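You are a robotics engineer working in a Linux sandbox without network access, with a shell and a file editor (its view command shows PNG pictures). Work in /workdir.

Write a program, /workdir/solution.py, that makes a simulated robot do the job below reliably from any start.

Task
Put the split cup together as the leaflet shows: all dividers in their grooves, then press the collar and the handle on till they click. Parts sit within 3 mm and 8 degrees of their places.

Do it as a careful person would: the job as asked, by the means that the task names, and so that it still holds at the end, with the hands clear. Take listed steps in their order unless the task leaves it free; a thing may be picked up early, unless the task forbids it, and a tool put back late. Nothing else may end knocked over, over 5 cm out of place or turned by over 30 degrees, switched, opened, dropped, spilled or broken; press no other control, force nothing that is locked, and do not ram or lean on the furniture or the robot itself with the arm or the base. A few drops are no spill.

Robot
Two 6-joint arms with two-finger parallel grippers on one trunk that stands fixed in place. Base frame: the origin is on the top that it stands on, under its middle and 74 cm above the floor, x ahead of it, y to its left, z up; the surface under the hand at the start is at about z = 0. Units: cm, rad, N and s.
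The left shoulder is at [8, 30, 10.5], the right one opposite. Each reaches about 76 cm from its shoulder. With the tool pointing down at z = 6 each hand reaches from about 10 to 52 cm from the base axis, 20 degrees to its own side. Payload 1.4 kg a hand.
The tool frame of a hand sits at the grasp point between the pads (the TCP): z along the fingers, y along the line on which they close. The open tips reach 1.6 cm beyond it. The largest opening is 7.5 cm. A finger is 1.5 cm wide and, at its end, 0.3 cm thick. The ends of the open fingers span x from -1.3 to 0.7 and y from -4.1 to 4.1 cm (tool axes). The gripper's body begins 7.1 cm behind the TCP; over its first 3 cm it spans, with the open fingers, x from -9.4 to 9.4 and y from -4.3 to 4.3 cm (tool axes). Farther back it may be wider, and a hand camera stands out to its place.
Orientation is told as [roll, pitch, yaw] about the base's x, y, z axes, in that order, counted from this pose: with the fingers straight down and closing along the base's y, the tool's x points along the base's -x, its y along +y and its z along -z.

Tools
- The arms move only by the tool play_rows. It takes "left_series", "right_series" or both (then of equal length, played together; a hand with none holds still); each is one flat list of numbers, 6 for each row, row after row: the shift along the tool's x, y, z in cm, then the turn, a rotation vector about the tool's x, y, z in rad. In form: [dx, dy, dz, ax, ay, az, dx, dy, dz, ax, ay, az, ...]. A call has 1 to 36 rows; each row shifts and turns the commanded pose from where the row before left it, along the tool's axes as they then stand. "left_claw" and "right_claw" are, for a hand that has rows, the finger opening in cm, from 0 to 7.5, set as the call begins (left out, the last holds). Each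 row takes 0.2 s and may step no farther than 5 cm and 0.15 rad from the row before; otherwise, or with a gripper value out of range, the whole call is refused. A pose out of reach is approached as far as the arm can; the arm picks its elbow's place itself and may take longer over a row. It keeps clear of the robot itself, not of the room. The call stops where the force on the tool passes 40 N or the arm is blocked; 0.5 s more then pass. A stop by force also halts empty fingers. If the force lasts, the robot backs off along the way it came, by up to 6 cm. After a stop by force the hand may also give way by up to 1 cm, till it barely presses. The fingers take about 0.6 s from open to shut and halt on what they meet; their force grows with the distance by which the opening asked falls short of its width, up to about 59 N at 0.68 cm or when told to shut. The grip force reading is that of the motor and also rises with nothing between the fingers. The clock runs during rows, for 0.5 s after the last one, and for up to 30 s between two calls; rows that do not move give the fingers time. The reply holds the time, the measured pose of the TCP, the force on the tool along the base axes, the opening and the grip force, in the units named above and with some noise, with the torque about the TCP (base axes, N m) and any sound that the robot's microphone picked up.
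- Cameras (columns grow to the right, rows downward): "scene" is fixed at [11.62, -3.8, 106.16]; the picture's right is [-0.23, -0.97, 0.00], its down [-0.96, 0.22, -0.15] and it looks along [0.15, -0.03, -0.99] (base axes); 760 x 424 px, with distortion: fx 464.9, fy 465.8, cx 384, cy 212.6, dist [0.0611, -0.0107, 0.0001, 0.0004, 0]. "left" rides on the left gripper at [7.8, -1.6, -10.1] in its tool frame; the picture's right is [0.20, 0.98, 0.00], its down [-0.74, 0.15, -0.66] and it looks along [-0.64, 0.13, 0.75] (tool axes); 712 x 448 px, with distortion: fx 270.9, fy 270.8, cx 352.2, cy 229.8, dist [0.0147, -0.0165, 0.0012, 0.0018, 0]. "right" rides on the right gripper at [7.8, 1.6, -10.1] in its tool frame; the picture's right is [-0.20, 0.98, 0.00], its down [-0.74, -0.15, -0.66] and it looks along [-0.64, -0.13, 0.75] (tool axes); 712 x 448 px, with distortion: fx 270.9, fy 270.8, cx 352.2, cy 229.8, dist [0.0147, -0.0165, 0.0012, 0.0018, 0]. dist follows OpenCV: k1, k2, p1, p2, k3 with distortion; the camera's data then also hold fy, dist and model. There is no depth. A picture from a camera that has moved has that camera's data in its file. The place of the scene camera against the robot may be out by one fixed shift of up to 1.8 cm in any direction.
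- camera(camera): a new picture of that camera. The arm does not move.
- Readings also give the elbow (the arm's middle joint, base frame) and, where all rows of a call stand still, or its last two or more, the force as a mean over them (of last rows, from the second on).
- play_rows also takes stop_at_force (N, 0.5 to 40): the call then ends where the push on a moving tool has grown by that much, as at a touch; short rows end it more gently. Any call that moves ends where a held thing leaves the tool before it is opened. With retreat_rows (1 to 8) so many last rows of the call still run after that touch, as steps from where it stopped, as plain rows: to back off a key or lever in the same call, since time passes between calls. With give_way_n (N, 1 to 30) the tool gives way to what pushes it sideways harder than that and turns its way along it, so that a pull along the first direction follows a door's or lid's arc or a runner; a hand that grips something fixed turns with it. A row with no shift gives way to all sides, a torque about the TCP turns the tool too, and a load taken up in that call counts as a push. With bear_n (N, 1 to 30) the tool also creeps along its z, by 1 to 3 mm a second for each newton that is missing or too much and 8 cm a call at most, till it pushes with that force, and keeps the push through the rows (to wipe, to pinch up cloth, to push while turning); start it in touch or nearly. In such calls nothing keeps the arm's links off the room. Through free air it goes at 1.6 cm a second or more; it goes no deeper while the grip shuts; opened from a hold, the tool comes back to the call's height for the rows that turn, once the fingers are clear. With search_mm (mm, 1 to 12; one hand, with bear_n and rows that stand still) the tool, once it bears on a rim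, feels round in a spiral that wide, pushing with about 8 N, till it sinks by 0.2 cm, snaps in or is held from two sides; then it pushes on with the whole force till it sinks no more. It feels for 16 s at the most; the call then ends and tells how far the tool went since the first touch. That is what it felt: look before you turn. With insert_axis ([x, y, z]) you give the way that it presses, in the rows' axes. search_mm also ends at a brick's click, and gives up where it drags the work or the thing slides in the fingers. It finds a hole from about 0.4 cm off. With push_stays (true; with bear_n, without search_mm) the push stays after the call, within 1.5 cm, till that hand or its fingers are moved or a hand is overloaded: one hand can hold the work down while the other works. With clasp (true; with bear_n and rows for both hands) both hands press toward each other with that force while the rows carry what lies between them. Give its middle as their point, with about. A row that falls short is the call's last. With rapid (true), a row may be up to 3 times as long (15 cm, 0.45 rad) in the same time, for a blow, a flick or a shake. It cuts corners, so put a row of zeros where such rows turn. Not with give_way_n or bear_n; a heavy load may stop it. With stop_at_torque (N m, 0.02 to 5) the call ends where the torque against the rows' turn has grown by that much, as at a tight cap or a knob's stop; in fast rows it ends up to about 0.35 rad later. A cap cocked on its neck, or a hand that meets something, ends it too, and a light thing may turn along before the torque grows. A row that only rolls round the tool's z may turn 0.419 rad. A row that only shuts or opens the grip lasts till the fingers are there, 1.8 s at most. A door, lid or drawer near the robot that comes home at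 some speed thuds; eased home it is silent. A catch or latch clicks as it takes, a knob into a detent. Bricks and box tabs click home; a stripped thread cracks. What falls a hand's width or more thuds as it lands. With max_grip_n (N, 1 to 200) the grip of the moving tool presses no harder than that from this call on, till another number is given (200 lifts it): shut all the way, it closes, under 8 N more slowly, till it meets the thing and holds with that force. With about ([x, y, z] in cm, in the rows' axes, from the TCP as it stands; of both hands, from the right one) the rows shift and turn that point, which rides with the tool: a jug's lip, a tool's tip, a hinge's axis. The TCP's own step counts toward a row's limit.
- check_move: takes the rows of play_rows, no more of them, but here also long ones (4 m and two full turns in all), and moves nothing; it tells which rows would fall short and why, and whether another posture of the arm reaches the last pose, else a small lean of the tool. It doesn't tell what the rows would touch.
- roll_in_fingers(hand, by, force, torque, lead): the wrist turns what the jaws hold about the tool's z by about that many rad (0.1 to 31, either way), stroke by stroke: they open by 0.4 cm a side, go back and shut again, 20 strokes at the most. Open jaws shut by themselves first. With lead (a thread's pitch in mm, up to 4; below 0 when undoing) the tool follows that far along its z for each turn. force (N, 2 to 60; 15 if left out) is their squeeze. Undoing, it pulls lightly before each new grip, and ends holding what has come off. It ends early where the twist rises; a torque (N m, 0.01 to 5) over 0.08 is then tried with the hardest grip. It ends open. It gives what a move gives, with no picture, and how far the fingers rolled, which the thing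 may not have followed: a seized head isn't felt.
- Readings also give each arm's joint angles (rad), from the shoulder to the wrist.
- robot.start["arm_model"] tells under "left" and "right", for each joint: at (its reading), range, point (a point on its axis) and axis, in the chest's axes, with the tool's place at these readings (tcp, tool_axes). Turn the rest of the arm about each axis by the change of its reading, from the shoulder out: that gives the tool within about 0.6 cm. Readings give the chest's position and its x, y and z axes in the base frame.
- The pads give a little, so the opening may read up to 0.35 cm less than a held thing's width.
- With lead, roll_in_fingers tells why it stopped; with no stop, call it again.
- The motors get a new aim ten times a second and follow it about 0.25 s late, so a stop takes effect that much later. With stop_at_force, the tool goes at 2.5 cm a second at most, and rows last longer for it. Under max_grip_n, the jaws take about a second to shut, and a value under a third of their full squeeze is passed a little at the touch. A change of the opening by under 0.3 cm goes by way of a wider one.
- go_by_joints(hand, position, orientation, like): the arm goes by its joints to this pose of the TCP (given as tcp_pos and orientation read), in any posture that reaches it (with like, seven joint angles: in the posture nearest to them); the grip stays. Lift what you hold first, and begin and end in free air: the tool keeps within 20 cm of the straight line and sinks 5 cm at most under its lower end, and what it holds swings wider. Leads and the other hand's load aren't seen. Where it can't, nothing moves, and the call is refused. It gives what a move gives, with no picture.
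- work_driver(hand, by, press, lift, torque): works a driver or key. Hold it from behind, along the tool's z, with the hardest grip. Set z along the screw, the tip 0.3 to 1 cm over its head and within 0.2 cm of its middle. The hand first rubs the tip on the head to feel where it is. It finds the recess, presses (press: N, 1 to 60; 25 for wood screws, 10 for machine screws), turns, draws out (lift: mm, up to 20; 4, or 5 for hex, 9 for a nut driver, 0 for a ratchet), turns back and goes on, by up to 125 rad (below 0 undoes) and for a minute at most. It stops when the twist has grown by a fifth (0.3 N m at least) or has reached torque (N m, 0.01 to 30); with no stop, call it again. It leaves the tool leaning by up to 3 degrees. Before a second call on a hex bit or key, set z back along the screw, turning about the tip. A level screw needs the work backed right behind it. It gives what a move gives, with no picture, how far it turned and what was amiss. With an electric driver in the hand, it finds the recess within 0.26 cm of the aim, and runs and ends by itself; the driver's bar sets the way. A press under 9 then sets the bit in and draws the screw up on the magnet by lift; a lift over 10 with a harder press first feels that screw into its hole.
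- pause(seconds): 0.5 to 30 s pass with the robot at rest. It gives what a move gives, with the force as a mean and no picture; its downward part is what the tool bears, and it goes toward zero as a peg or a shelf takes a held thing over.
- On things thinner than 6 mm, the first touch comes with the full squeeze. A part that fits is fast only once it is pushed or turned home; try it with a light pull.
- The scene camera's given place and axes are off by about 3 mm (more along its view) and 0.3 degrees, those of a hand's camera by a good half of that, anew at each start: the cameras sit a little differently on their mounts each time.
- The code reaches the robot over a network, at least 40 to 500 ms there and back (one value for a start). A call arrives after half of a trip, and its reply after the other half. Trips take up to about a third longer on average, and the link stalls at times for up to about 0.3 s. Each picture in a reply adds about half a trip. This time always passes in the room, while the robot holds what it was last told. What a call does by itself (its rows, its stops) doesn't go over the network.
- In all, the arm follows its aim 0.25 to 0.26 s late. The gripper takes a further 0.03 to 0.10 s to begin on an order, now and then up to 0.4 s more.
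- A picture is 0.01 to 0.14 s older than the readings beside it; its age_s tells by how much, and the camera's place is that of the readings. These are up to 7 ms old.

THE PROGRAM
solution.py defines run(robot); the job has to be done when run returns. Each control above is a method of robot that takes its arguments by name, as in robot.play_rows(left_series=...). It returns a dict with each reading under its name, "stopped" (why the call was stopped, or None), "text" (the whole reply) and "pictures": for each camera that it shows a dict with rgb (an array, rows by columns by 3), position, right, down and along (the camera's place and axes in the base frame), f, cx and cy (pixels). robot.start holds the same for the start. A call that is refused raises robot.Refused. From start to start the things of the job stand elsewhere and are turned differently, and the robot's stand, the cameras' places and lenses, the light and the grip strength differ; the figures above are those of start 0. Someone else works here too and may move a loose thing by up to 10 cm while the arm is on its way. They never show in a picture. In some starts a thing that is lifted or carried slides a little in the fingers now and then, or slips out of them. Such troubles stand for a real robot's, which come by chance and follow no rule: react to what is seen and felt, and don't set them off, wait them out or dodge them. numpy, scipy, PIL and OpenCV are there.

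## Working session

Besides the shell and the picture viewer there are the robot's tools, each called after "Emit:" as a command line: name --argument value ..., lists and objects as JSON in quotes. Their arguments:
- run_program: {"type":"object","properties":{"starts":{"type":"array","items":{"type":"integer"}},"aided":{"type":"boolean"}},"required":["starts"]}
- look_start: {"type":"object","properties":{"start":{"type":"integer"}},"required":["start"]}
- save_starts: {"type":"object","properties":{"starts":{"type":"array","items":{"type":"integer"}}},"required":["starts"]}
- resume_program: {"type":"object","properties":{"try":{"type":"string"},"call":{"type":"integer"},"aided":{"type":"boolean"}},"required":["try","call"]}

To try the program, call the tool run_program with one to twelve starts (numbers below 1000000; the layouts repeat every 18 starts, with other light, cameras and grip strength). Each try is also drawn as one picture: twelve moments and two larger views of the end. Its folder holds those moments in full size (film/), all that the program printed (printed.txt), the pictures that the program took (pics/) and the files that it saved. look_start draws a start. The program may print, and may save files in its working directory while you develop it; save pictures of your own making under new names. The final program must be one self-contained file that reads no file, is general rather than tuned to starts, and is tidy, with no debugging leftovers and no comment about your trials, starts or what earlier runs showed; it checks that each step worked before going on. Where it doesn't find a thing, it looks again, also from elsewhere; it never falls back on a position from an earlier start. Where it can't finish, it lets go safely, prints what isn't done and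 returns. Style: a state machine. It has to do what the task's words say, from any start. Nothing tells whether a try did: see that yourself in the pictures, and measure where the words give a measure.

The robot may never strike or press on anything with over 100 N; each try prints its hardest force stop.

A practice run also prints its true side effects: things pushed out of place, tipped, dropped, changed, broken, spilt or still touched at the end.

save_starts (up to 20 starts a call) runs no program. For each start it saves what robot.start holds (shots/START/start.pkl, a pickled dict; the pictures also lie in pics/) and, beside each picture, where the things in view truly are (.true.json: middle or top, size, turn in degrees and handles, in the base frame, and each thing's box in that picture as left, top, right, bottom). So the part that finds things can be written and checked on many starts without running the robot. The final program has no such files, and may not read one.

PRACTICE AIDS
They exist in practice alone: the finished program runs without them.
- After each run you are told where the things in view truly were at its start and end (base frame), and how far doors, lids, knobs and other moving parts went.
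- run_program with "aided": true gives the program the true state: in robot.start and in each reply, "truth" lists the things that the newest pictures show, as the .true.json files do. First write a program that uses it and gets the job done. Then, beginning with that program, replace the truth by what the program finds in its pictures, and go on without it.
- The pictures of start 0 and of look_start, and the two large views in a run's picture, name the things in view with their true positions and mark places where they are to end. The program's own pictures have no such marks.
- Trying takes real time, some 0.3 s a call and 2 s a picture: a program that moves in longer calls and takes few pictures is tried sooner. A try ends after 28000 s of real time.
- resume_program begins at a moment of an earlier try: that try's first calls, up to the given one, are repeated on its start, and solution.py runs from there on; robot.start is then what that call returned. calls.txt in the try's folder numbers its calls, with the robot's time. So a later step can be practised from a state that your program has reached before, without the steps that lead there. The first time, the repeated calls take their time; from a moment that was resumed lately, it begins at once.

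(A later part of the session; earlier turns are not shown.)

```bash
cd /workdir; cat src/g_plan.py
```

```text
# ---------------------------------------------------------------- choosing grips

HOVER = 1.6


@dataclass
class Hold:
    """An arm with a grip on a part at some pose, and how awkward that is."""
    arm: Arm
    grip: Grip
    place: np.ndarray
    cost: float


@dataclass
class Plan:
    """How to pick a part up and then, as far as planned, to seat it, hand it over, or put it down in a handier way."""
    pick: Hold
    cost: float
    seat: Hold = None
    meeting: np.ndarray = None
    spot: np.ndarray = None


def from_above(tool):
    return tool[2, 2] < -0.45


def way_in(tool):
    """The steepest way down that keeps the open fingers on either side of what they are to grip."""
    return unit(tool[2, 1] * tool[:3, 1] - Z)


class Planner:
    """Finds grips for one part that leave the joints this `room`; `shunned` ones have failed and count as awkward."""

    def __init__(self, cell, part, shunned=(), room=JOINT_ROOM):
        self.cell, self.part, self.kind, self.shunned, self.room = cell, part, part.kind, shunned, room
        self.obstacles = cell.fixtures() + cell.things(part)
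        self.seats = cell.seats(part)
        self.seatings = [hold for T in self.seats for hold in self.holds(T, self.kind.seating, self.kind.entry + HOVER, 0.5)]
        self._meetings = {}

    def hold(self, arm, grip, place, rise, slack=None):
        """The hold, if the hand reaches it, and `rise` above it, and fits there."""
        T = place @ grip.tool
        room = arm.room(np.array([T, shifted(T, rise * Z)])).min()
        if room < self.room:
            return None
        bodies = arm.bodies(joints_for(arm.shoulder, T), grip.opening if slack is None else grip.width + slack)
        around = self.obstacles + [(self.kind.solid, place)]
        bulk = min(gap(bodies[2:], around, 2.5), gap(bodies[:4], bodies[-1:], 2.5))
        if bulk < 0.35 or gap([(s, shifted(P, 0.1 * Z)) for s, P in bodies[:2]], around, 0.1) < 0.03:
            return None
        fingers = gap(bodies[:2], self.obstacles[3:], 0.8)
        failures = self.shunned.count(grip.number)
        return Hold(arm, grip, place, grip.cost + 0.04 / room + 0.3 * (2.5 - bulk) + (0.8 - fingers) + 0.8 * failures)

    def holds(self, place, grips, rise, slack=None):
        found = (self.hold(arm, grip, place, rise, slack) for arm in self.cell.arms for grip in grips)
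        return sorted(filter(None, found), key=lambda hold: hold.cost)

    def picks(self, place, spare=np.inf):
        """The holds from above; the fingers open by no more than `spare` beyond what they grip."""
        down = [replace(grip, opening=min(grip.opening, grip.width + spare))
                for grip in self.kind.seating + self.kind.carrying if from_above(place @ grip.tool)]
        return self.holds(place, down, 2.5)

    def odd_grips(self):
        """Grips from above that are slid and tipped at random from the usual ones, and whose pads still meet the part."""
        usual, tips, place = self.kind.seating + self.kind.carrying, pose((0.25, 0, 1.2)), self.part.pose
        for grip in DICE.choice(usual, 6000):
            tool = nudge(grip.tool @ tips, DICE.normal(0, [1.2, 0, 0.8, 0, 0.45, 0])) @ inv(tips)
            x, y, z = apply(inv(tool), self.kind.solid.points).T
            met = (np.abs(x - 0.25) < 0.6) & (np.abs(y) < grip.opening / 2) & (z < 1.35)
            if from_above(place @ tool) and met.sum() > 3 and np.ptp(y[met]) > grip.width - 0.25:
                opening = min(grip.opening, grip.width + DICE.uniform(0.8, 2.0))
                cost = max(z[met].min() - 0.7, 0) + 0.3 * (grip.opening - opening) / (grip.opening - grip.width)
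                yield Grip(tool, grip.width, opening, cost, grip.number)

    def comes_in(self, pick):
        """Whether the open fingers have a free way down to their grip."""
        T, around = pick.place @ pick.grip.tool, self.obstacles + [(self.kind.solid, pick.place)]
        return all(gap(pick.arm.hand(shifted(T, -back * way_in(T)), pick.grip.opening), around, 0.1) > 0.05
                   for back in (1.0, 2.3, 4.5))

    def meeting(self, giver, gives, seat):
        """Where in the air the seating hand can take the part from the other one: (cost, pose) or None."""
        key = giver.name, id(gives.tool), id(seat.grip.tool)
        if key not in self._meetings:
            self._meetings[key] = self._find_meeting(giver, gives, seat.arm, seat.grip)
        return self._meetings[key]

    def _find_meeting(self, giver, gives, taker, takes):
        between = gap(giver.hand(gives.tool, gives.width + 1.0), taker.hand(takes.tool, takes.opening), 2.0)
        if between < 0.5:
            return None
        spots = [(x, y, z) for x in (24, 30, 36, 42) for y in (-10, -3, 3, 10) for z in (15, 19, 23)]
        tools = np.tile(HERE, (len(spots), len(MEETING_AXES), 1, 1))
        tools[..., :3, :3], tools[..., :3, 3] = MEETING_AXES, np.array(spots)[:, None]
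        places = tools.reshape(-1, 4, 4) @ inv(takes.tool)
        room = np.minimum.reduce([giver.room(places @ gives.tool), giver.room(places @ gives.tool @ pose(-3 * Z)),
                                  taker.room(places @ takes.tool), taker.room(places @ takes.tool @ pose(-4 * Z))])
        for k in np.argsort(0.01 * places[:, 2, 3] - np.minimum(room, 0.4))[:60]:
            if room[k] < 2 * self.room:
                break
            one = giver.bodies(joints_for(giver.shoulder, places[k] @ gives.tool), gives.width)
            two = taker.bodies(joints_for(taker.shoulder, places[k] @ takes.tool), takes.opening)
            if min(gap(one + two + [(self.kind.solid, places[k])], self.obstacles), gap(one[4:], two), gap(one, two[4:])) >= 3:
                return 0.04 / room[k] + 0.5 * (2.0 - between), places[k]
        return None

    def onward(self, pick, limit=np.inf):
        """The best way to the seat for a part in this hold, if it costs less than the limit."""
        best, tried = None, 0
        for seat in self.seatings:
            cost = pick.cost + seat.cost
            if seat.arm is pick.arm and seat.grip.tool is pick.grip.tool and cost < limit:
                best, limit = Plan(pick, cost, seat), cost
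        for seat in self.seatings:
            cost = pick.cost + seat.cost + 3.0
            if seat.arm is not pick.arm and cost < limit and tried < 4:
                tried += 1
                meeting = self.meeting(pick.arm, pick.grip, seat)
                if meeting and cost + meeting[0] < limit:
                    limit = cost + meeting[0]
                    best = Plan(pick, limit, seat, meeting[1])
        return best

    def from_rest(self, picks, limit=np.inf):
        best = None
        for pick in picks:
            best = self.onward(pick, best.cost if best else limit) or best
        return best

    def spots(self, R):
        """Free places on the board for the part, turned by R and then any way about the vertical."""
        board, solid = self.cell.board.pose, self.kind.solid
        for x, y in ((13, 0), (20, 0), (9, 14), (0, 14), (-9, 13), (-17, 13), (26, 5), (-20, 0.5)):
            centre = apply(board, (x, y, 0))
            for yaw in np.arange(0, 2 * pi, pi / 6):
                spot = self.kind.resting(rz(yaw) @ R, *centre[:2], BOARD_TOP)
                if gap([(solid, spot)], self.obstacles[3:], 1.0) >= 1.0:
                    yield spot

    def low_spots(self, arm):
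        """Free places that the arm reaches with the part, which it tips as little as it must."""
        T = self.part.pose
        for tip in (np.eye(3), rx(0.4), rx(-0.4), ry(0.4), ry(-0.4)):
            for spot in self.spots(tip @ T[:3, :3]):
                tool = spot @ inv(self.part.local)
                if arm.room(np.array([tool, shifted(tool, 2.5 * Z)])).min() > self.room:
                    if gap(arm.bodies(joints_for(arm.shoulder, tool), arm.opening + 0.6), self.obstacles, 0.1) > 0:
                        yield spot

    def set_down(self, picks):
        """The best plan that first lays the part down somewhere else, turned over as little as may be."""
        up = self.part.pose[2, :3]
        for rest in sorted(self.kind.rests[:self.kind.usual], key=lambda rest: -rest[2] @ up):
            best, limit = None, np.inf
            for spot in self.spots(rest):
                downs = (self.hold(pick.arm, pick.grip, spot, 2.5) for pick in picks if from_above(spot @ pick.grip.tool))
                down = next(filter(None, downs), None)
                if down:
                    pick = next(pick for pick in picks if pick.arm is down.arm and pick.grip is down.grip)
                    then = self.from_rest(self.picks(spot)[:8], limit - pick.cost - down.cost)
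                    if then:
                        limit = pick.cost + down.cost + then.cost
                        best = Plan(pick, limit, spot=spot)
            if best:
                return best
        return None

    def plan(self):
        """The best plan for the part as it lies."""
        for spare in (np.inf, 0.9):
            picks = self.picks(self.part.pose, spare)
            if plan := self.from_rest(picks) or self.set_down(picks):
                return plan
        return None

    def last_resort(self):
        """A plan for a part that lies where no usual grip gets at it."""
        picks = list(islice(filter(self.comes_in, self.holds(self.part.pose, list(self.odd_grips()), 2.5)), 20))
        return self.from_rest(picks) or next((Plan(pick, pick.cost) for pick in picks), None)

    def plan_from_hand(self, arm):
        """The best plan for a part that is held already, however it has slid."""
        held = Hold(arm, replace(arm.grip, tool=inv(self.part.local)), self.part.pose, 0.0)
        self.seatings += filter(None, (self.hold(arm, held.grip, seat, self.kind.entry + HOVER, 0.5) for seat in self.seats))
        return self.onward(held) or self.set_down([held])

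    def pressing(self):
        return next(iter(self.holds(self.part.pose, self.kind.pressing, 2.5)), None)


MEETING_AXES = np.array([tool_axes(radians(heading), radians(tilt), radians(roll))
                         for heading in range(-120, 121, 20) for tilt in (15, 35, 55, 75, 95)
                         for roll in range(-90, 91, 30)])
```

```bash
cd /workdir; sed -n 1,330p src/h_job.py
```

```text
# ---------------------------------------------------------------- the job

MOST_SETBACKS, MOST_PLANS = 9, 50
NUDGED = (spread(0.03, 0.005), spread(0.5, 0.1))
WIGGLES = (0, 0, 1, 0, 1.3, 1, 0, 1.3)
CLOSE_VIEWS = ((0.7, 0.55), (-0.7, 0.55), (0, 0.2))
OVERVIEWS = (("right", (32, -8, 3), (0.4, 0.45, -0.8)), ("right", (33, -26, 2), (0.5, 0.0, -0.85)),
             ("left", (34, 8, 3), (0.0, -0.6, -0.8)), ("right", (42, -12, 2), (0.5, 0.4, -0.8)),
             ("left", (33, 24, 2), (0.5, 0.0, -0.85)), ("right", (24, -38, 2), (0.1, -0.5, -0.85)))


class Job:
    """The state machine. Each state does one step, checks it, and gives the next state."""

    def __init__(self, robot):
        self.robot, self.cell = robot, Cell(robot)
        self.part = self.plan = self.arm = None
        self.shunned = []
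        self.setbacks = self.plans = self.tries = self.presses = self.clicks = 0

    def run(self, state):
        while state:
            DBG("STATE", state.__name__, self.part and self.part.name)  #DBG
            DBG_snap(self, state)  #DBG
            try:
                state = state()
            except (Trouble, self.robot.Refused) as trouble:
                DBG("TROUBLE", trouble)  #DBG
                print(f"{state.__name__}: {trouble}")
                self.setbacks += 1
                if state in (self.give_up, self.finish):
                    state = self.finish if state == self.give_up else self.report
                else:
                    state = self.recover if self.setbacks <= MOST_SETBACKS else self.give_up

    # -- finding the cup and the parts

    def _overviews(self):
        """Takes one picture after another of the places where the work can be."""
        cell = self.cell
        for side, target, wish in OVERVIEWS:
            arm = getattr(cell, side)
            cell.park(cell.other(arm))
            if cell.watch(arm, target, [wish], 27):
                yield arm.picture()

    def survey(self):
        cell = self.cell
        for arm in cell.arms:
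            cell.park(arm)
        for view in self._overviews():
            finds = [find for find in cell.search(cell.cup, view) if find.merit > 0.5]
            if any(self._lay_out(view, find.pose @ pose(R=rz(turn))) for find in finds for turn in (0, pi)):
                if self._calibrate(view.eye) and self._calibrate(cell.other(view.eye)):
                    return self.choose
            for thing in (*cell.parts, cell.cup, cell.board):
                thing.forget()
        raise Trouble("the cup is not to be seen")

    def _lay_out(self, view, T):
        """Supposes that the cup stands at this pose; True if the dividers are then seen in their holders."""
        cell = self.cell
        cell.lay(cell.cup, T, 3.0, 0.15)
        standing = [part for part in cell.parts if part.holder is not None]
        for part in standing:
            part.put(cell.board, part.holder, spread([0.15, 0.05, 0.03], [0.02, 0.005, 0.015]))
        return cell.sight(cell.cup, view) and sum(cell.sight(part, view) for part in standing) >= 2

    def _calibrate(self, arm):
        """Looks at the cup from several sides, which tells the errors of the arm's readings."""
        cell, toward = self.cell, -np.sign(arm.shoulder[1])
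        cell.park(cell.other(arm))
        seen = 0
        for wish, distance in (((0.1, 0.6 * toward, -0.8), 27), ((0.65, 0.3 * toward, -0.7), 22), ((-0.2, 0.6 * toward, -0.75), 22)):
            if cell.watch(arm, apply(cell.cup.pose, (0, 0, 5)), [wish], distance, subject=[cell.cup], margin=4.0):
                seen += cell.cup in cell.look(arm, cell.cup, *cell.parts)
        return seen >= 2

    def choose(self):
        cell = self.cell
        closed = any(part.kind is COLLAR for part in cell.seated)
        left = [part for part in cell.parts if part not in cell.seated and (part.kind.pressing or not closed)]
        if not left:
            return self.finish
        self.part, self.shunned, self.setbacks, self.presses, self.clicks = left[0], [], 0, 0, cell.clicks
        return self.make_plan if self.part.known and cell.seated else self.find

    def _close_views(self, place, distance, subject=()):
        """Takes one picture after another of this place, each from a new side. The place may be changed between them."""
        cell, standpoints = self.cell, []
        for arm, (side, slant) in product(sorted(cell.arms, key=lambda arm: norm(place - arm.shoulder)), CLOSE_VIEWS):
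            wish = rz(side) @ (slant * unit((place - arm.shoulder) * [1, 1, 0]) - 0.8 * Z)
            cell.park(cell.other(arm))
            if cell.watch(arm, place, [wish], distance, subject=subject, size=2.5):
                standpoints.append(arm.camera().pose[:3, 3])
                if all(norm(standpoints[-1] - earlier) > 2.5 for earlier in standpoints[:-1]):
                    view = arm.picture()
                    cell.sight(cell.cup, view)
                    yield view

    def _look_closely(self, part, place):
        """Searches for a part that rests near this place; True if two views agree on it."""
        cell, place, good, misses = self.cell, np.r_[place[:2], BOARD_TOP + 1], [], 0
        for view in self._close_views(place, 19):
            find = next(iter(cell.search(part, view, place)), None)
            if find and find.merit > GOOD_FIT:
                if any(find.merit + other.merit > 0.95 and part.kind.alike(find.pose, other.pose, 2.0, 0.3) for other in good):
                    cell.lay(part, find.pose)
                    if cell.sight(part, view):
                        return True
                    part.forget()
                good.append(find)
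            else:
                misses += 1
            if misses > 1 + bool(good):
                break
            if find:
                place[:] = find.place
        return False

    def _look_all_round(self, part, place):
        """Searches for a part that may lie any way near this place, also on or in the cup; True if it is found."""
        cell = self.cell
        rim = apply(cell.cup.pose, CUP.solid.high * Z)
        level, subject = (rim[2] + 1, [cell.cup, *cell.seated]) if norm((place - rim)[:2]) < 6 else (BOARD_TOP + 2, [])
        place = np.r_[place[:2], level]
        views = [standpoint.keep(view) for standpoint, view in zip(cell.standpoints, self._close_views(place, 22, subject))]
        return len(views) >= 2 and cell.trace(part, views, place)

    def _hunt(self, part):
        """Looks for a part where it was last, then in one picture after another; True if it is found."""
        cell, tried = self.cell, []
        look, apart = (self._look_all_round, 6) if part.astray else (self._look_closely, 3)

        def pictures():
            for arm in cell.arms:
                cell.park(arm)
            yield cell.scene.picture()
            yield from self._overviews()

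        if part.last_place is not None and look(part, part.last_place):
            return True
        for view in pictures():
            cell.sight(cell.cup, view)
            for find in cell.search(part, view)[:2]:
                if all(norm(find.place - other.place) > apart or find.merit > other.merit + 0.08 for other in tried):
                    if look(part, find.place):
                        return True
                    tried.append(find)
        return False

    def find(self):
        """Finds the part, and the other loose ones, which may be in the way."""
        for part in self.cell.parts:
            if not part.known and not self._hunt(part) and part is self.part:
                part.lose(astray=True)
                raise Trouble(f"the {part.name} is not to be seen")
        DBG([(part.name, apply(part.pose, part.kind.solid.middle)) for part in self.cell.parts[4:] if part.known])  #DBG
        return self._verdict() or self.make_plan

    def make_plan(self):
        self.plans += 1
        if self.plans > MOST_PLANS:
            return self.give_up
        held = self.part.parent in self.cell.arms
        for room in (JOINT_ROOM, JOINT_ROOM / 2):
            planner = Planner(self.cell, self.part, self.shunned, room)
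            self.plan = planner.plan_from_hand(self.arm) if held else planner.plan()
            if self.plan:
                DBG_plan(self.plan)  #DBG
                return self._carry_on() if held else self.pick
        if held:
            return self.put_aside
        self.plan = planner.last_resort()
        DBG("last resort")  #DBG
        DBG_plan(self.plan)  #DBG
        if self.plan is None:
            self.part.lose(astray=self.setbacks > 0)
            raise Trouble(f"no grip gets at the {self.part.name}")
        return self.pick

    def _carry_on(self):
        if self.plan.seat is None:
            return self.make_plan if self.plan.spot is None else self.set_down
        return self.bring if self.plan.meeting is None else self.hand_over

    # -- gripping and letting go

    def _need_room(self, arm, T):
        if not self.cell.has_room(arm, T):
            raise Trouble(f"the {arm.name} hand has no room where it should go")

    def _go(self, arm, T, step=1.5):
        self._need_room(arm, T)
        if not arm.go(T, step):
            raise Trouble(f"the {arm.name} hand was stopped")

    def _settle(self, arm, goal, within=0.12):
        """Brings the tool to a pose as nearly as its joints allow."""
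        for _ in range(4):
            self._go(arm, goal)
            miss = twist_between(arm.pose, goal)
            if norm(miss[:3]) < within and norm(miss[3:]) < 0.02:
                break

    def _sink(self, arm, *depths):
        """Moves the aim straight down through these depths, also in touch; False if the arm is stopped."""
        return arm.steer([np.r_[-depth * arm.pose[2, :3], 0, 0, 0] for depth in depths])

    def _see_lying(self, view):
        """Measures a part that lies still, but may have been pushed a little."""
        cell, part = self.cell, self.part
        cell.sight(cell.cup, view)
        slacks = [cell.lying(part, part.pose, shift, turn, lean) for shift, turn, lean in ((0.03, 0.005, 0.003), (0.6, 0.12, 0.03))]
        return cell.sight(part, view, slacks=slacks)

    def _approach(self, arm, grip, way, distances):
        """Closes in on the part along `way`, with a look before each step; it stays off while the part surprises."""
        cell, part = self.cell, self.part
        step = 0
        for _ in range(len(distances) + 4):
            expected = inv(arm.pose) @ part.pose @ grip.tool
            if part.parent in cell.arms:
                self._see_load(arm)
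            elif not self._see_lying(arm.picture()):
                part.lose()
                raise Trouble(f"the {part.name} is no longer where it was")
            T = part.pose @ grip.tool
            if step and norm(T[:3, 3] - (arm.pose @ expected)[:3, 3]) > 0.6:
                step -= 1
            self._need_room(arm, T)
            self._settle(arm, shifted(T, -distances[step] * way))
            step += 1
            if step == len(distances):
                return
        raise Trouble(f"the {part.name} does not keep still")

    def _grasp(self, arm, grip):
        """Shuts the fingers, which draw the part between them into line."""
        part = self.part
        off = twist_between(arm.pose, part.pose @ grip.tool) * [1, 0, 1, 0, 1, 0]
        arm.set_fingers(0)
        DBG_arm(arm, "grasped", off)  #DBG
        if not arm.grips(grip):
            self.shunned.append(grip.number)
            arm.set_fingers(grip.opening)
            raise Trouble(f"the fingers did not shut on the {part.name} as they should")
        cov = carry_spread(spread([0.15, 0.08, 0.15], [0.02, 0.04, 0.02]), grip.tool, HERE)
        part.put(arm, nudge(HERE, off) @ inv(grip.tool), cov)
        arm.load, arm.grip, self.arm = part, grip, arm

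    def _holding(self, *helpers):
        """Measures how the part sits in the fingers, where it may have slid; False if it is not seen there."""
        cell, part, arm = self.cell, self.part, self.arm
        slides = [carry_spread(spread([slide, 0.01, slide], [0.004, turn, 0.004]), arm.grip.tool, HERE)
                  for slide, turn in ((0.03, 0.006), (0.35, 0.1), (0.7, 0.35))]
        views = [eye.picture() for eye in (arm, *helpers)]
        for view in views:
            cell.sight(cell.cup, view)
        return cell.sight(part, *views, slacks=slides) and arm.grips(arm.grip)

    def _see_load(self, *helpers):
        if not self._holding(*helpers):
            raise Trouble(f"the {self.part.name} is not in the hand as it should be")

    def _let_go(self, parent):
        """Eases the push, opens the fingers a little and lifts them clear."""
        arm, part, T = self.arm, self.part, self.part.pose
        if arm.lag[2] < -0.5:
            self._sink(arm, arm.lag[2] + 0.3, arm.lag[2] + 0.3)
        arm.set_fingers(min(7.5, arm.grip.width + 0.6))
        part.put(parent, inv(parent.pose) @ T, spread(0.2, 0.03))
        arm.load = None
        arm.go(shifted(arm.pose, 3.5 * Z))

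    def _above(self, hold):
        """Brings the open hand over its grip on the part."""
        arm, T = hold.arm, self.part.pose @ hold.grip.tool
        self.cell.park(self.cell.other(arm))
        self.cell.move(arm, self.cell.displaced(arm, joints_for(arm.shoulder, T), -4.5 * way_in(T)), hold.grip.opening)

    def _rise_till_clear(self, least, room):
        """How far the part must be lifted to have this room all round."""
        part = self.part
        around = self.cell.fixtures() + self.cell.things(part)
        return next((rise for rise in np.arange(least, 9.5, 0.5)
                     if gap([(part.kind.solid, shifted(part.pose, rise * Z))], around, room) >= room), 9.5)

    def pick(self):
        arm, grip = self.plan.pick.arm, self.plan.pick.grip
        self.presses = 0
        self._above(self.plan.pick)
        self._approach(arm, grip, way_in(self.part.pose @ grip.tool), (2.3, 0.0))
        self._grasp(arm, grip)
        self._go(arm, shifted(arm.pose, self._rise_till_clear(2.5, 0.3) * Z), 0.8)
        DBG_arm(arm, "lifted")  #DBG
        self._see_load()
        return self._carry_on()

    def _lay_down(self, spot):
        """Lowers the part, from just over this pose, onto the board and lets go."""
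        self._settle(self.arm, shifted(spot @ inv(self.part.local), 0.6 * Z), 0.2)
        self._sink(self.arm, 0.3, 0.6, 0.9, 1.1, 1.1)
        DBG_arm(self.arm, "set down", twist_between(spot, self.part.pose))  #DBG
        self._let_go(self.cell.board)

    def set_down(self):
        """Lays the part down where another grip can take it to its seat."""
        cell, arm, part, spot = self.cell, self.arm, self.part, self.plan.spot
        cell.move(arm, joints_for(arm.shoulder, shifted(spot @ self.plan.pick.grip.tool, 2.5 * Z)))
        self._see_load()
        self._lay_down(spot)
        cell.lay(part, spot, 0.4, 0.06)
        if not self._see_lying(arm.picture()):
            part.lose()
            return self.find
        return self.make_plan

    def put_aside(self):
        """Lays the part down on a free place, however it is held."""
        cell, arm, part = self.cell, self.arm, self.part
        for spot in Planner(cell, part).low_spots(arm):
            stops = cell.way(arm, joints_for(arm.shoulder, shifted(spot @ inv(part.local), 2.5 * Z)))
            if stops is not None and arm.travel(stops):
                self._lay_down(spot)
                part.lose(astray=True)
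                return self.find
        raise Trouble(f"there is no place to lay the {part.name} down")

    def hand_over(self):
```

```bash
cd /workdir; sed -n 331,620p src/h_job.py; cat dev/build.py; cat /tmp/x2.py
```

```text
        cell, part, giver, taker, grip = self.cell, self.part, self.arm, self.plan.seat.arm, self.plan.seat.grip
        cell.move(giver, joints_for(giver.shoulder, self.plan.meeting @ self.plan.pick.grip.tool))
        self._see_load()
        T = part.pose @ grip.tool
        self._need_room(taker, T)
        cell.move(taker, joints_for(taker.shoulder, T @ pose(-4 * Z)), grip.opening)
        self._approach(taker, grip, T[:3, 2], (2.5, 1.5, 0.0))
        self._grasp(taker, grip)
        giver.set_fingers(giver.grip.opening)
        giver.load = None
        self._go(giver, giver.pose @ pose(-4 * Z))
        self._see_load()
        cell.park(giver)
        return self.bring

    # -- putting a part in

    def _target(self, height):
        """The part's pose at this height over its seat."""
        like = self.plan.seat.place if self.part.parent in self.cell.arms else self.part.pose
        seat = min(self.cell.seats(self.part), key=lambda T: norm(twist_between(T, like)[3:]))
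        return seat @ pose(height * Z)

    def _tool_for(self, height):
        return self._target(height) @ inv(self.part.local)

    def _miss(self, height=0.0):
        """How the part is off that pose; the shift is that of its leading point."""
        lead = pose(self.part.kind.lead)
        return twist_between(self._target(height) @ lead, self.part.pose @ lead)

    def _watch_entry(self):
        """Has the other hand's camera watch the place where the part meets the cup."""
        cell, part, arm = self.cell, self.part, self.arm
        helper, entry = cell.other(arm), part.kind.entry
        target = apply(self._target(entry), part.kind.lead)
        avoid = arm.bodies(joints_for(arm.shoulder, self._tool_for(0)))[:5]
        sides = [cell.cup.pose[:3, :3] @ (-0.25, y, -0.5) for y in (0.8, -0.8)]
        raised = [(part.kind.solid, self._target(entry + 0.4))]
        if not (part.kind is HANDLE and cell.watch(helper, target, sides, 18, avoid=avoid + raised, size=0.6)):
            wish = (0.55, -0.5 * np.sign(helper.shoulder[1]), -0.65)
            cell.watch(helper, target, [wish], 20, subject=[cell.cup, *cell.parts], avoid=avoid)
        DBG("helper", helper.pose[:3, 3], unit(target - helper.camera().pose[:3, 3]), norm(target - helper.camera().pose[:3, 3]))  #DBG

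    def _see_way_round(self):
        """Makes sure that the held part has not been mistaken for one that is turned another way."""
        cell, part, arm = self.cell, self.part, self.arm
        turn = cell.likelier_turn(part, [hand.picture() for hand in (arm, cell.other(arm))])
        if turn is not None:
            part.put(arm, part.local @ turn, spread(0.15, 0.03))
            arm.grip = replace(arm.grip, tool=inv(part.local))
            raise Trouble(f"the {part.name} is held the wrong way round")

    def bring(self):
        cell, part, arm = self.cell, self.part, self.arm
        cell.park(cell.other(arm))
        self._need_room(arm, self._tool_for(0))
        cell.move(arm, joints_for(arm.shoulder, self._tool_for(part.kind.entry + HOVER)))
        self._watch_entry()
        self._see_load(cell.other(arm))
        if part.kind.lookalikes:
            self._see_way_round()
        DBG_miss(self, "arrived", part.kind.entry + HOVER)  #DBG
        self._line_up(part.kind.entry + 0.9, 1)
        self.tries = 0
        return self.align

    def _see_both(self):
        """Measures the part against the cup, with both hands' cameras."""
        cell = self.cell
        self._see_load(cell.other(self.arm))
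        doubt = cell.belief.spread_of(cell.cup.guess().inverse() @ self.part.guess())
        if np.trace(doubt[:3, :3]) > 0.4 ** 2:
            raise Trouble("the cup is not seen where it stood")

    def _line_up(self, height, looks):
        """Steers the part to this height over its seat until the cameras find it within its tolerance."""
        arm, tolerance = self.arm, np.array(self.part.kind.tolerance)
        for _ in range(looks):
            self._need_room(arm, self._tool_for(0))
            for _ in range(4):
                self._go(arm, self._tool_for(height))
                if np.all(np.abs(self._miss(height)) < tolerance):
                    break
            self._see_both()
            DBG_miss(self, "lined", height)  #DBG
            if np.all(np.abs(self._miss(height)) < 1.3 * tolerance):
                break

    def align(self):
        if self.tries == len(WIGGLES):
            self.shunned.append(self.arm.grip.number)
            raise Trouble(f"the {self.part.name} does not go in")
        self._line_up(self.part.kind.entry + 0.35, 3)
        return self.engage

    def _wiggle(self, size, depth):
        """Twists that swing the part's leading point from the wrist while they sink by `depth`."""
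        to_tool = adjoint(inv(self.arm.pose) @ self.part.pose @ pose(self.part.kind.lead))
        k = np.arange(1, 33)[:, None]
        swings = size * np.array(self.part.kind.wiggle) * np.sin(k * [3 * pi / 16, pi / 4])
        return [to_tool @ [x, y, -depth * n / 32, -y / 22, x / 22, 0] for n, (x, y) in enumerate(swings, 1)]

    def engage(self):
        """Lowers the part lightly onto its entry, and sees whether it sinks in."""
        arm, entry, size = self.arm, self.part.kind.entry, WIGGLES[self.tries]
        self.tries += 1
        depth = self._miss(entry)[2] + 0.55
        if not (arm.steer(self._wiggle(size, depth)) if size else self._sink(arm, *np.array([1, 2, 3, 4, 4]) * depth / 4)):
            raise Trouble(f"the {arm.name} hand was stopped")
        DBG_arm(arm, "pushed", size, self._miss(entry)[:3])  #DBG
        self.cell.cup.loosen(spread([0.03, 0.03, 0.005], 0.003))
        self._see_both()
        DBG_miss(self, "engaged", entry)  #DBG
        return self.lower if self._miss(entry)[2] < -0.17 else self.draw_back

    def draw_back(self):
        """Lifts a part that has caught on an edge."""
        rise = 0.6 - self._miss(self.part.kind.entry)[2] - min(self.arm.lag[2], 0)
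        self._sink(self.arm, -rise / 2, -rise, -rise)
        self._see_load(self.cell.other(self.arm))
        return self.align

    @property
    def _clicked(self):
        return self.cell.clicks > self.clicks

    def lower(self):
        """Slides the part home; one that is to click is pushed on till it does."""
        arm, part = self.arm, self.part
        while (height := self._miss()[2]) > 1.0:
            goal = max(height - (0.8 if height > part.kind.entry - 0.6 else 2.0), 0.3)
            self._go(arm, self._tool_for(goal), 0.7)
            DBG_arm(arm, "lowered", self._miss()[:3])  #DBG
            if self._miss()[2] > (height + goal) / 2:
                DBG("blocked")  #DBG
                return self.draw_back
        depth = height + 0.4
        self._sink(arm, depth / 2, depth, depth)
        DBG_arm(arm, "home", self._miss()[:3])  #DBG
        for _ in range(3):
            if part.kind.pressing and not self._clicked and self._miss()[2] < 0.5:
                self._sink(arm, 0.25, 0.5, 0.5, 0.5)
                DBG_arm(arm, "harder", self._miss()[:3])  #DBG
        if not self._clicked:
            self._see_load(self.cell.other(arm))
            DBG_miss(self, "home", 0)  #DBG
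            if self._miss()[2] > 0.55:
                return self.draw_back
        self._let_go(self.cell.cup)
        return self.check

    def _verdict(self):
        """The next state for a part that sits right, or lacks only its click; None for any other."""
        miss = self._miss()
        aside, above, turn = norm(miss[:2]), miss[2], norm(miss[3:])
        DBG_miss(self, "checked", 0)  #DBG
        if self.part.kind.pressing:
            if self._clicked and max(aside, abs(above)) < 1.5:
                return self.accept
            return self.press if aside < 0.5 and abs(above) < 0.8 and turn < 0.2 and self.presses < 3 else None
        return self.accept if aside < 0.3 and abs(above) < 0.3 and turn < 0.12 else None

    def check(self):
        """Measures where the part has come to sit, and sees that the earlier ones are still there."""
        cell, part = self.cell, self.part
        views = [arm.picture() for arm in cell.arms]
        for view in views:
            cell.sight(cell.cup, view)
        seen = cell.sight(part, *views, slacks=NUDGED)
        for earlier in [each for each in cell.seated if cell.is_gone(each, views)]:
            DBG("GONE", earlier.name)  #DBG
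            cell.seated.remove(earlier)
            earlier.lose(astray=True)
        if state := (seen or self._clicked) and self._verdict():
            return state
        part.lose(astray=True)
        raise Trouble(f"the {part.name} does not seem to sit right")

    def accept(self):
        self.part.put(self.cell.cup, self.part.seat, spread(0.03, 0.005))
        self.cell.seated.append(self.part)
        return self.choose

    def press(self):
        """Presses on the part with the fingertips, harder and harder, till it clicks."""
        self.presses += 1
        hold = Planner(self.cell, self.part, self.shunned).pressing()
        if hold is None:
            raise Trouble(f"no hand can press the {self.part.name}")
        DBG_plan(Plan(hold, 0))  #DBG
        arm, going = hold.arm, True
        self.shunned.append(hold.grip.number)
        self._above(hold)
        self._approach(arm, hold.grip, -Z, (1.5, 0.2))
        while going and not self._clicked and arm.lag[2] > -self.presses:
            going = self._sink(arm, 0.25, 0.5, 0.5, 0.5)
            DBG_arm(arm, "pressed", twist_between(self.part.pose @ hold.grip.tool, arm.pose)[:3])  #DBG
            going &= twist_between(self.part.pose, arm.pose @ inv(hold.grip.tool))[2] > -1.0
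        push = min(arm.lag[2], 0)
        self._sink(arm, push / 2, push, push - 1.5, push - 3.0)
        return self.check

    # -- when things go wrong, and the end

    def recover(self):
        """Takes stock after a step has failed."""
        cell, part, arm = self.cell, self.part, self.arm
        if part is None:
            for thing in (*cell.parts, cell.cup, cell.board):
                thing.forget()
            return self.survey
        if self.plan:
            self.shunned += [hold.grip.number for hold in (self.plan.pick, self.plan.seat) if hold and self.setbacks > 1]
        for hand in cell.arms:
            if not hand.load and cell.clearance(hand, hand.joints, cell.obstacles(hand)) < 1.0:
                hand.go(hand.pose @ pose(-3 * Z))
        if part.parent in cell.arms:
            arm.set_fingers(0)
            if arm.opening < 0.09:
                arm.load = None
                return self.lost
        cell.sight(cell.cup, *(hand.picture() for hand in cell.arms), slacks=(NO_SLACK, NUDGED[1]))
        if part.parent in cell.arms:
            return self.inspect
        return self.make_plan if part.known else self.find

    def lost(self):
        """The part has slipped out of the fingers."""
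        self.part.lose(astray=True)
        self.arm.go(shifted(self.arm.pose, 3 * Z))
        return self.find

    def inspect(self):
        """Lifts the held part clear, and has both cameras tell how it sits in the fingers.

        After every third setback it is laid down to be found afresh.
        """
        cell, part, arm = self.cell, self.part, self.arm
        helper = cell.other(arm)
        if rise := self._rise_till_clear(0.0, 1.1):
            arm.go(shifted(arm.pose, (rise - min(arm.lag[2], 0)) * Z), 0.7)
        sides = [sign * arm.pose[:3, 1] - 0.4 * Z for sign in (1, -1)]
        cell.watch(helper, apply(part.pose, part.kind.solid.middle), sides, 20)
        return self.make_plan if self._holding(helper) and self.setbacks % 3 else self.put_aside

    def give_up(self):
        """Lays what is still held on a free place or, failing that, lowers it where it is and lets go."""
        arm = self.arm
        try:
            if arm and arm.load:
                self.put_aside()
        finally:
            if arm and arm.load:
                height = apply(self.part.pose, self.part.kind.solid.corners)[:, 2].min() - BOARD_TOP
                while height > 0 and arm.lag[2] > -1.0 and self._sink(arm, 0.25, 0.5, 0.5):
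                    height -= 0.5
                self._let_go(self.cell.board)
        return self.finish

    def finish(self):
        """Takes the hands clear of the work."""
        for arm in self.cell.arms:
            self.cell.park(arm)
        return self.report

    def report(self):
        left = [part.name for part in self.cell.parts if part not in self.cell.seated]
        print("Not done: " + ", ".join(left) if left else "The cup is put together.")


def run(robot):
    robot = DBG_Robot(robot)  #DBG
    try:  #DBG
        if SNAP:  #DBG
            job, state = DBG_restore(robot, zlib.decompress(base64.b64decode(SNAP)))  #DBG
            exec(PATCH, globals(), {"job": job})  #DBG
        else:  #DBG
            job = Job(robot)  #DBG
            state = job.survey  #DBG
        job.run(state)  #DBG
    finally:  #DBG
        robot.dump()  #DBG
    return  #DBG
    job = Job(robot)
    job.run(job.survey)
import sys,glob,re
# usage: build.py [final | extra.py]
def source(final=False,extra=None):
    files=sorted(glob.glob('/workdir/src/*.py')); parts=[open(f).read().rstrip()+'\n\n\n' for f in files]
    if final: return ''.join(l for l in ''.join(parts).splitlines(True) if '#DBG' not in l).rstrip()+'\n'
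    return parts[0]+open('/workdir/dev/dbg.py').read()+'\n\n'+''.join(parts[1:])+(open(extra).read() if extra else '')
if __name__=='__main__':
    a=sys.argv[1] if len(sys.argv)>1 else None
    s=source(a=='final',None if a=='final' else a); compile(s,'solution.py','exec'); open('/workdir/solution.py','w').write(s); print(len(s.splitlines()),'lines')
MOST_SETBACKS=6
_run0=run
def run(robot):
    g=np.random.default_rng(int(robot.start['pictures']['scene']['rgb'].sum())%100000)
    names=[s[0] for s in STEPS]
    pickd=[names[g.integers(4)],'collar','handle']
    _D.drops=[(n,'bring',6,float(g.choice([1.0,0.9,0.8,0.6,0.35]))) for n in pickd]
    print(_D.drops)
    _run0(robot)
```

```bash
cd /workdir/dev; cp -r ../src src_021; cat ed.py; cat snap.py; cat replay.py; ls ../runs | tail -12; df -h /workdir | tail -1
```

```text
def sub(f,a,b,n=1):
    s=open('/workdir/src/'+f.replace('.py','')+'.py').read(); assert s.count(a)>=1,(f,a); open('/workdir/src/'+f.replace('.py','')+'.py','w').write(s.replace(a,b) if n==0 else s.replace(a,b,n))
def between(f,a,b,new):
    s=open('/workdir/src/'+f.replace('.py','')+'.py').read(); i=s.index(a); j=s.index(b,i); open('/workdir/src/'+f.replace('.py','')+'.py','w').write(s[:i]+new+s[j:])
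import sys,os,glob,pickle; sys.path.insert(0,'/workdir/dev'); from build import source
import numpy as np
np.set_printoptions(precision=2,suppress=True,linewidth=200)
class Dummy:
    class Refused(Exception): pass
    start={}
def load(run,call,state='',current=True):
    d=glob.glob('/workdir/runs/'+run+'*')[0]; G={'__name__':'builtins'}; exec(compile(source() if current else open(d+'/solution.py').read(),'sol','exec'),G)
    os.makedirs('/tmp/w',exist_ok=True); os.chdir('/tmp/w'); G['_D'].save=False; G['_D'].verbose=True
    def get(call,state=''):
        f=sorted(glob.glob(f'{d}/snaps/{call:04d}_{state}*.pkl'))[-1]
        return G['DBG_restore'](G['DBG_Robot'](Dummy()),open(f,'rb').read())[0]
    G['get']=get
    return G,get(call,state)
def show(G,job):
    gap=G['gap']; names=['f1','f2','palm','cam','wrist','fore','upper']; c=job.cell
    for a in c.arms:
        T=a.pose; b=a.bodies()
        print(a.name,'q',a.joints,'read',a.read,'tcp',T[:3,3],'z',T[:3,2],'x',T[:3,0],'F',a.reply.get(a.name+'_wrist_force'),a.reply.get(a.name+'_ft_torque'),'open',a.opening,'lag',a.lag)
        for what,obs in (('things',c.things(a.load)),('fix',c.fixtures()),('other',c.other(a).bodies())):
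            print('    ',what,{n:round(float(gap([x],obs,9)),1) for n,x in zip(names,b)})
import sys,pickle,os,time; sys.path.insert(0,'/workdir/dev'); from build import source
import cv2
class End(BaseException): pass
class Replay:
    class Refused(Exception): pass
    def __init__(s,d,stop=10**9):
        s.start,s.log=pickle.load(open(d+'/calls.pkl','rb')); s.i=0; s.stop=stop
        s.start=s.dec(s.start)
    def dec(s,r):
        r=dict(r)
        if r.get('pictures'): r['pictures']={c:dict(p,rgb=cv2.imdecode(p['png'],1)) for c,p in r['pictures'].items()}
        return r
    def __getattr__(s,name):
        def call(**k):
            if s.i>=min(len(s.log),s.stop): raise End('end')
            n,a,r=s.log[s.i]
            if n!=name or a.get('camera')!=k.get('camera') or (('left_series' in a)!=('left_series' in k)): raise End(f'diverged at {s.i}: {n} {list(a)} vs {name} {list(k)}')
            s.i+=1; return s.dec(r)
        return call
def replay(d,stop=10**9,current=False,verbose=False):
    """gives (globals, job) after replaying; with the run's own code unless current"""
    d=os.path.abspath(d); G={'__name__':'builtins'}; exec(compile(source() if current else open(d+'/solution.py').read(),'sol','exec'),G)
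    os.makedirs('/tmp/w',exist_ok=True); os.chdir('/tmp/w'); os.system('rm -rf fits log.txt'); G['_D'].save=False; G['_D'].verbose=verbose
    job=G['Job'](G['DBG_Robot'](Replay(d,stop)))
    try: job.run(job.survey)
    except End as e: print('replay:',e)
    G['_D'].verbose=True
    return G,job
def from_snap(d,call,state='',stop=10**9,current=False,verbose=False,hook=None,run=True):
    import glob
    d=os.path.abspath(d); G={'__name__':'builtins'}; exec(compile(source() if current else open(d+'/solution.py').read(),'sol','exec'),G)
    os.makedirs('/tmp/w',exist_ok=True); os.chdir('/tmp/w'); os.system('rm -rf fits log.txt'); G['_D'].save=False; G['_D'].verbose=verbose
    if hook: hook(G)
    R=Replay(d,stop); f=sorted(glob.glob(f'{d}/snaps/{call:04d}_{state}*.pkl'))[-1]
    first=int(open(d+'/log.txt').readline()[1:].split()[0]); R.i=call-first; R.stop=stop-first
    job,st=G['DBG_restore'](G['DBG_Robot'](R),open(f,'rb').read())
    if current:
        for a in job.cell.arms:
            if not hasattr(a,'mean_mount'): a.mean_mount=a.mount; a.pictures=0
    if run:
        try: job.run(st)
        except End as e: print('replay:',e)
    G['_D'].verbose=True
    return G,job
018_start68
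019_start51
019_start52
019_start67
019_start68
020_start66
020_start67
020_start68
021_start52
021_start53
021_start67
021_start68
/dev/vda        252G  3.8G   78G   5% /
```

```bash
cd /workdir/dev; cat dbg.py; grep -a "TROUBLE\|INJECT\|PLAN\|traced\|no plan\|STATE accept\|resort\|GONE\|LOOKAL" ../runs/021_start52/log.txt | cut -c1-260 | tail -30
```

```text
# dev-only helpers
import pickle, time, os
np.set_printoptions(precision=2, suppress=True, linewidth=190)
class _D: drops=[]; job=None; n=0; t=0; views=0; verbose=False; cpu=time.process_time(); save=True
def DBG(*a):
    if _D.verbose: print(f'[{_D.n} {_D.t:.0f}s]', *a)
    else:
        with open('log.txt','a') as f: print(f'[{_D.n} {_D.t:.0f}s]', *a, file=f)
class DBG_Robot:
    def __init__(s, r):
        s.r=r; s.start=r.start; s.Refused=r.Refused; s.log=[]
    def __getattr__(s, name):
        f=getattr(s.r,name)
        def call(**k):
            if name=='play_rows' and _D.drops and (out:=DBG_drop(s,k)): return out
            out=f(**k); _D.n+=1; _D.t=out.get('time',_D.t)
            rec=dict(out)
            if out.get('pictures'): rec['pictures']={c:{a:b for a,b in p.items() if a!='rgb'} for c,p in out['pictures'].items()}
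            if out.get('pictures'):
                for c,p in out['pictures'].items(): rec['pictures'][c]['png']=cv2.imencode('.png',p['rgb'],[cv2.IMWRITE_PNG_COMPRESSION,1])[1]
            s.log.append((name,k,rec)); _D.last=out
            if out.get('truth') is not None: _D.truth=out['truth']
            return out
        return call
    def dump(s):
        if _D.save: pickle.dump((dict(s.start,pictures={c:dict({a:b for a,b in p.items() if a!='rgb'},png=cv2.imencode('.png',p['rgb'])[1]) for c,p in (s.start.get('pictures') or {}).items()}),s.log),open('calls.pkl','wb'))
def DBG_reply(arm):
    r=arm.reply; t=r['text']
    odd=[l for l in t.split('\n') if not any(l.startswith(k) for k in ('time','left_','right_','chest'))and l.strip() and 'joints allow' not in l]
    if r['stopped'] or odd: DBG('!!',arm.name,r['stopped'],odd)
def DBG_overlay(view,members,T,others,label,prior=None,size=300):
    pts=[np.c_[px,np.array(view.measure(s.shade,px,ac,2)).T] for s,_,i,px,ac in view.group_edges(members,T,others)]
    if not pts: return
    pts=np.vstack(pts); lo,hi=pts[:,:2].min(0),pts[:,:2].max(0); c=((lo+hi)/2).astype(int); h=int(min(350,max(hi-lo)/2+14))
    im=cv2.copyMakeBorder(view.rgb[:,:,::-1],400,400,400,400,0)[c[1]+400-h:c[1]+400+h,c[0]+400-h:c[0]+400+h]; z=size/(2*h)
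    im=cv2.resize(im,(size,size),interpolation=cv2.INTER_CUBIC); im=np.clip(255*(im/255.)**0.75*1.1,0,255).astype(np.uint8)
    for x,y,off,st in pts: cv2.circle(im,(int((x-c[0]+h+.5)*z),int((y-c[1]+h+.5)*z)),1 if z>1.8 else 0,(0,255,0) if st>0.02 and abs(off)<0.9 else (0,0,255),-1)
    if view.size[0]==712: im=im[::-1,::-1].copy()
    cv2.putText(im,label,(2,12),0,0.42,(0,255,255)); os.makedirs('fits',exist_ok=True); _D.views+=1
    cv2.imwrite(f'fits/{_D.n:04d}_{_D.views:04d}.jpg',im,[cv2.IMWRITE_JPEG_QUALITY,92])
def DBG_fit(*a): _D.cur.append(a)
def _DBG_fit(cell,eye,view,thing,guess,fit,need,note):
    d=twist_between(guess.pose,fit.pose)
    if fit.count==0: return
    DBG(f'   {eye.name[0]}:{thing.name:20s} merit {fit.merit:.2f} n {fit.count} mis {fit.misfit:.0f}',d[:3],np.degrees(d[3:]).round(1),note,'' if fit.merit>=need else 'REJ')
    DBG_overlay(view,cell._members(thing),fit.pose,cell._in_the_way(eye,thing),f'{_D.n} {eye.name[0]} {thing.name} {fit.merit:.2f}')
def DBG_search(cell,eye,view,thing,finds):
    best=(finds[0].merit,finds[0].pose) if finds else (0,None)
    if len(finds)>1: DBG('   also',[(round(f.merit,2),f.place.round(1)) for f in finds[1:3]])
    DBG(f'   search {eye.name}:{thing.name} {best[0]:.2f}',None if best[1] is None else (apply(best[1],thing.kind.solid.middle),round(np.degrees(yaw_of(best[1]))),best[1][2,:3]))
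    if best[1] is not None: DBG_overlay(view,cell._members(thing),inv(eye.camera().pose)@best[1],(),f'{_D.n} S {eye.name[0]} {thing.name} {best[0]:.2f}')

def DBG_truth(name):
    return [(x['centre'],x.get('yaw'),x.get('tilt')) for x in getattr(_D,'truth',[]) if name in x['name']]
def DBG_arm(arm,*a):
    r=arm.reply
    DBG(*a,arm.name,'lag',arm.lag,'F',r.get(arm.name+'_mean force',r[arm.name+'_wrist_force']),'open',arm.opening,'grip',r[arm.name+'_grip_force'])
def DBG_plan(p):
    if p is None: return DBG('no plan')
    def g(h):
        T=h.place@h.grip.tool; return f"{h.arm.name} w{h.grip.width} at{h.grip.tool[:3,3].round(1)} z{T[:3,2].round(1)} x{T[:3,0].round(1)} room{h.arm.room(T):.2f} c{h.cost:.1f}"
    DBG('PLAN',g(p.pick),'| seat',p.seat and g(p.seat),'| meet',None if p.meeting is None else p.meeting[:3,3].round(),'| spot',None if p.spot is None else p.spot[:3,3].round())
def DBG_miss(job,label,h):
    m=job._miss(h); c=job.cell; g=c.cup.guess().inverse()@job.part.guess(); s=np.sqrt(np.diag(c.belief.spread_of(g)))
    DBG(label,f'h={h:.2f}',m[:3],np.degrees(m[3:]).round(1),'sd',s[:3],np.degrees(s[3:]).round(1),'inhand',(lambda t:np.r_[t[:3],np.degrees(t[3:])].round(2))(twist_between(HERE,job.part.local@job.arm.grip.tool)) if job.arm and job.arm.load else '')
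import io,base64,zlib
def _registry(robot):
    reg={'robot':robot}
    for k,v in list(globals().items()):
        if isinstance(v,type) and k[0]!='_' and v.__module__==Solid.__module__: reg[k]=v
        if isinstance(v,Solid): reg[k]=v
        if isinstance(v,Kind):
            reg[k]=v; reg[k+'.solid']=v.solid
            for l in ('seating','carrying','pressing'):
                for i,g in enumerate(getattr(v,l)): reg[f'{k}.{l}.{i}']=g
    return reg
def DBG_drop(r,k):
    job,state=_D.job; part,st,least,share=_D.drops[0]
    if job.part is None or job.part.name!=part or state!=st or not job.arm or not job.arm.load: return
    key=job.arm.name+'_series'; rows=np.reshape(k.get(key,[]),(-1,6))
    if len(rows)<least: return
    rest,_D.drops=_D.drops[1:],[]
    r.play_rows(**{key:rows[:max(1,int(share*len(rows)))].ravel().tolist()})
    r.play_rows(**{key:[0]*24,job.arm.name+'_claw':min(7.5,job.arm.opening+2.5)})
    out=r.play_rows(**{key:[0]*24,job.arm.name+'_claw':0}); _D.drops=rest
    DBG('INJECTED DROP',part,st,out['text'].splitlines()[-1][:80])
    return dict(out,stopped='test drop')
def DBG_snap(job,state):
    _D.job=job,state.__name__
    if not _D.save: return
    ids={id(v):k for k,v in _registry(job.robot).items()}
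    class P(pickle.Pickler):
        def persistent_id(s,o): return ids.get(id(o))
    os.makedirs('snaps',exist_ok=True)
    try:
        with open(f'snaps/{_D.n:04d}_{state.__name__}.pkl','wb') as f: P(f).dump((job.__dict__,state.__name__,_D.n))
    except Exception as e: DBG('snap failed',e)
def DBG_restore(robot,data):
    reg=_registry(robot)
    class U(pickle.Unpickler):
        def persistent_load(s,k): return reg[k]
    d,state,_D.n=U(io.BytesIO(data)).load()
    job=Job.__new__(Job); job.__dict__.update(d); return job,getattr(job,state)
def DBG_hold(): _D.cur=[]
def DBG_release(best,rank,score):
    if best: _D.keep=(_D.cur,rank,score)
    _D.cur=None
def DBG_flush():
    cur,rank,score=_D.keep
    for a in cur: _DBG_fit(*a,f'rank{rank} {score:.2f}' if rank else '')
def DBG_trace(part,T0,T,merits,counts):
    s=part.kind.solid; merit=np.dot(merits,counts)/(sum(counts)+20); _D.traced.append((merit,0,T,None)); _D.cur=None
    if merit>.33: DBG(f'   trace {merit:.2f}',apply(T,s.middle).round(1),'up',T[2,:3],'yaw',round(np.degrees(yaw_of(T))),np.array(merits),counts)
_D.traced=[]
SNAP=None
[283 381s] PLAN right w0.87 at[-0.1 -4.4  2.1] z[-0.1 -0.1 -1. ] x[ 0.5  0.8 -0.2] room0.13 c0.4 | seat right w0.87 at[-0.1 -4.4  2.1] z[-0.   0.2 -1. ] x[ 0.  -1.  -0.2] room0.33 c0.8 | meet None | spot None
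[300 413s] INJECTED DROP collar bring chest axes: [[1.0, 0.0, 0.0], [0.0, 1.0, 0.0], [0.0, 0.0, 1.0]]
[300 413s] TROUBLE the right arm was stopped on its way
[313 442s] traced 0.616845631866255 True [ 26.65 -27.8    2.61] up [0.01 0.   1.  ] yaw 132.98222497226234 [([27.0, -27.9, 2.7], 133.0, 0)]
[313 442s] PLAN right w0.87 at[-0.1  4.4  2.1] z[ 0.1 -0.1 -1. ] x[-0.7  0.7 -0.2] room0.43 c0.2 | seat right w0.87 at[-0.1  4.4  2.1] z[-0.   0.2 -1. ] x[ 0.  -1.  -0.2] room0.28 c0.8 | meet None | spot None
[332 502s] LOOKALIKE collar 0.75 [0.15 0.56 0.2  0.2  0.2  0.19 0.19]
[348 518s] STATE accept collar
[348 518s] PLAN left w4.96 at[1.9 1.  0.2] z[-0. -0. -1.] x[-0.7 -0.7  0. ] room0.14 c0.6 | seat right w1.6 at[2.1 0.  1.8] z[-0.   0.3 -0.9] x[ 0.  -0.9 -0.3] room0.36 c0.5 | meet [22.  5. 13.] | spot None
[381 575s] INJECTED DROP handle bring chest axes: [[1.0, 0.0, 0.0], [0.0, 1.0, 0.0], [0.0, 0.0, 1.0]]
[381 575s] TROUBLE the right arm was stopped on its way
[394 601s] traced 0.3698081851061145 True [ 26.69 -18.34   3.64] up [ 0.48 -0.01  0.88] yaw -9.323075296475704 [([29.4, -19.7, 5.5], -90.0, 57)]
[407 654s] traced 0.4029740881307673 False [ 24.62 -16.33   4.28] up [ 0.09 -0.15 -0.98] yaw 90.44820195400702 [([29.4, -19.7, 5.5], -90.0, 57)]
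[419 695s] traced 0.3767622993629432 True [ 30.11 -20.68   3.6 ] up [ 0.54 -0.02  0.84] yaw -88.0962729897142 [([29.4, -19.7, 5.5], -90.0, 57)]
[434 752s] traced 0.4433456497373002 False [ 29.88 -14.73   8.54] up [-0.   -1.    0.01] yaw -177.23271461474016 [([29.4, -19.7, 5.5], -90.0, 57)]
[447 791s] traced 0.49613785316501924 False [ 52.54 -31.55   2.31] up [ 0.03 -1.    0.02] yaw 179.35442596673812 [([29.4, -19.7, 5.5], -90.0, 57)]
[460 832s] traced 0.46487677621489726 False [32.03 13.54  3.94] up [-0.98 -0.21  0.02] yaw 6.680594469057269 [([29.4, -19.7, 5.5], -90.0, 57)]
[479 890s] traced 0.1800038764999965 False [ 29.95 -18.58   3.52] up [0.16 0.96 0.24] yaw -128.0045783704255 [([29.4, -19.7, 5.5], -90.0, 57)]
[479 890s] TROUBLE the handle is not to be seen
[493 938s] traced 0.3886247857195723 True [ 26.45 -17.39   4.  ] up [-1.    0.05  0.01] yaw -102.74671208809457 [([29.4, -19.7, 5.5], -90.0, 57)]
[506 986s] traced 0.174717570085765 True [24.38  0.05  3.62] up [0.5  0.   0.87] yaw 100.62216164677612 [([29.4, -19.7, 5.5], -90.0, 57)]
[518 1024s] traced 0.38631511573275057 True [ 30.17 -20.65   3.6 ] up [ 0.53 -0.01  0.85] yaw -88.33842213257066 [([29.4, -19.7, 5.5], -90.0, 57)]
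[533 1076s] traced 0.4167032701832068 False [ 28.34 -13.37   9.12] up [ 0.01 -0.98 -0.19] yaw 179.02969488368518 [([29.4, -19.7, 5.5], -90.0, 57)]
[550 1130s] traced 0.38759377674618134 True [32.22  0.1   4.2 ] up [-1.    0.06  0.01] yaw -12.39155192433584 [([29.4, -19.7, 5.5], -90.0, 57)]
[567 1179s] traced 0.45048431816536016 False [31.77  1.61  4.17] up [-0.85 -0.49 -0.2 ] yaw -26.64558647669413 [([29.4, -19.7, 5.5], -90.0, 57)]
[580 1225s] traced 0.32717910090410157 True [ 18.89 -40.59   1.86] up [ 0.49 -0.01  0.87] yaw -98.20928650788866 [([29.4, -19.7, 5.5], -90.0, 57)]
[580 1225s] TROUBLE the handle is not to be seen
[594 1267s] traced 0.35162605858049767 True [ 30.45 -20.77   3.63] up [ 0.54 -0.04  0.84] yaw -87.18388552672484 [([29.4, -19.7, 5.5], -90.0, 57)]
[607 1308s] traced 0.38824079665080363 True [ 30.14 -20.66   3.58] up [ 0.53 -0.03  0.85] yaw -87.89698204811705 [([29.4, -19.7, 5.5], -90.0, 57)]
[622 1361s] traced 0.3515493367687592 True [25.59  0.61  4.42] up [-1.   -0.03  0.  ] yaw 1.6600728228170043 [([29.4, -19.7, 5.5], -90.0, 57)]
[638 1408s] traced 0.35993606540976253 False [32.15 12.82  4.73] up [-0.99  0.11  0.  ] yaw -1.171650818289342 [([29.4, -19.7, 5.5], -90.0, 57)]
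```

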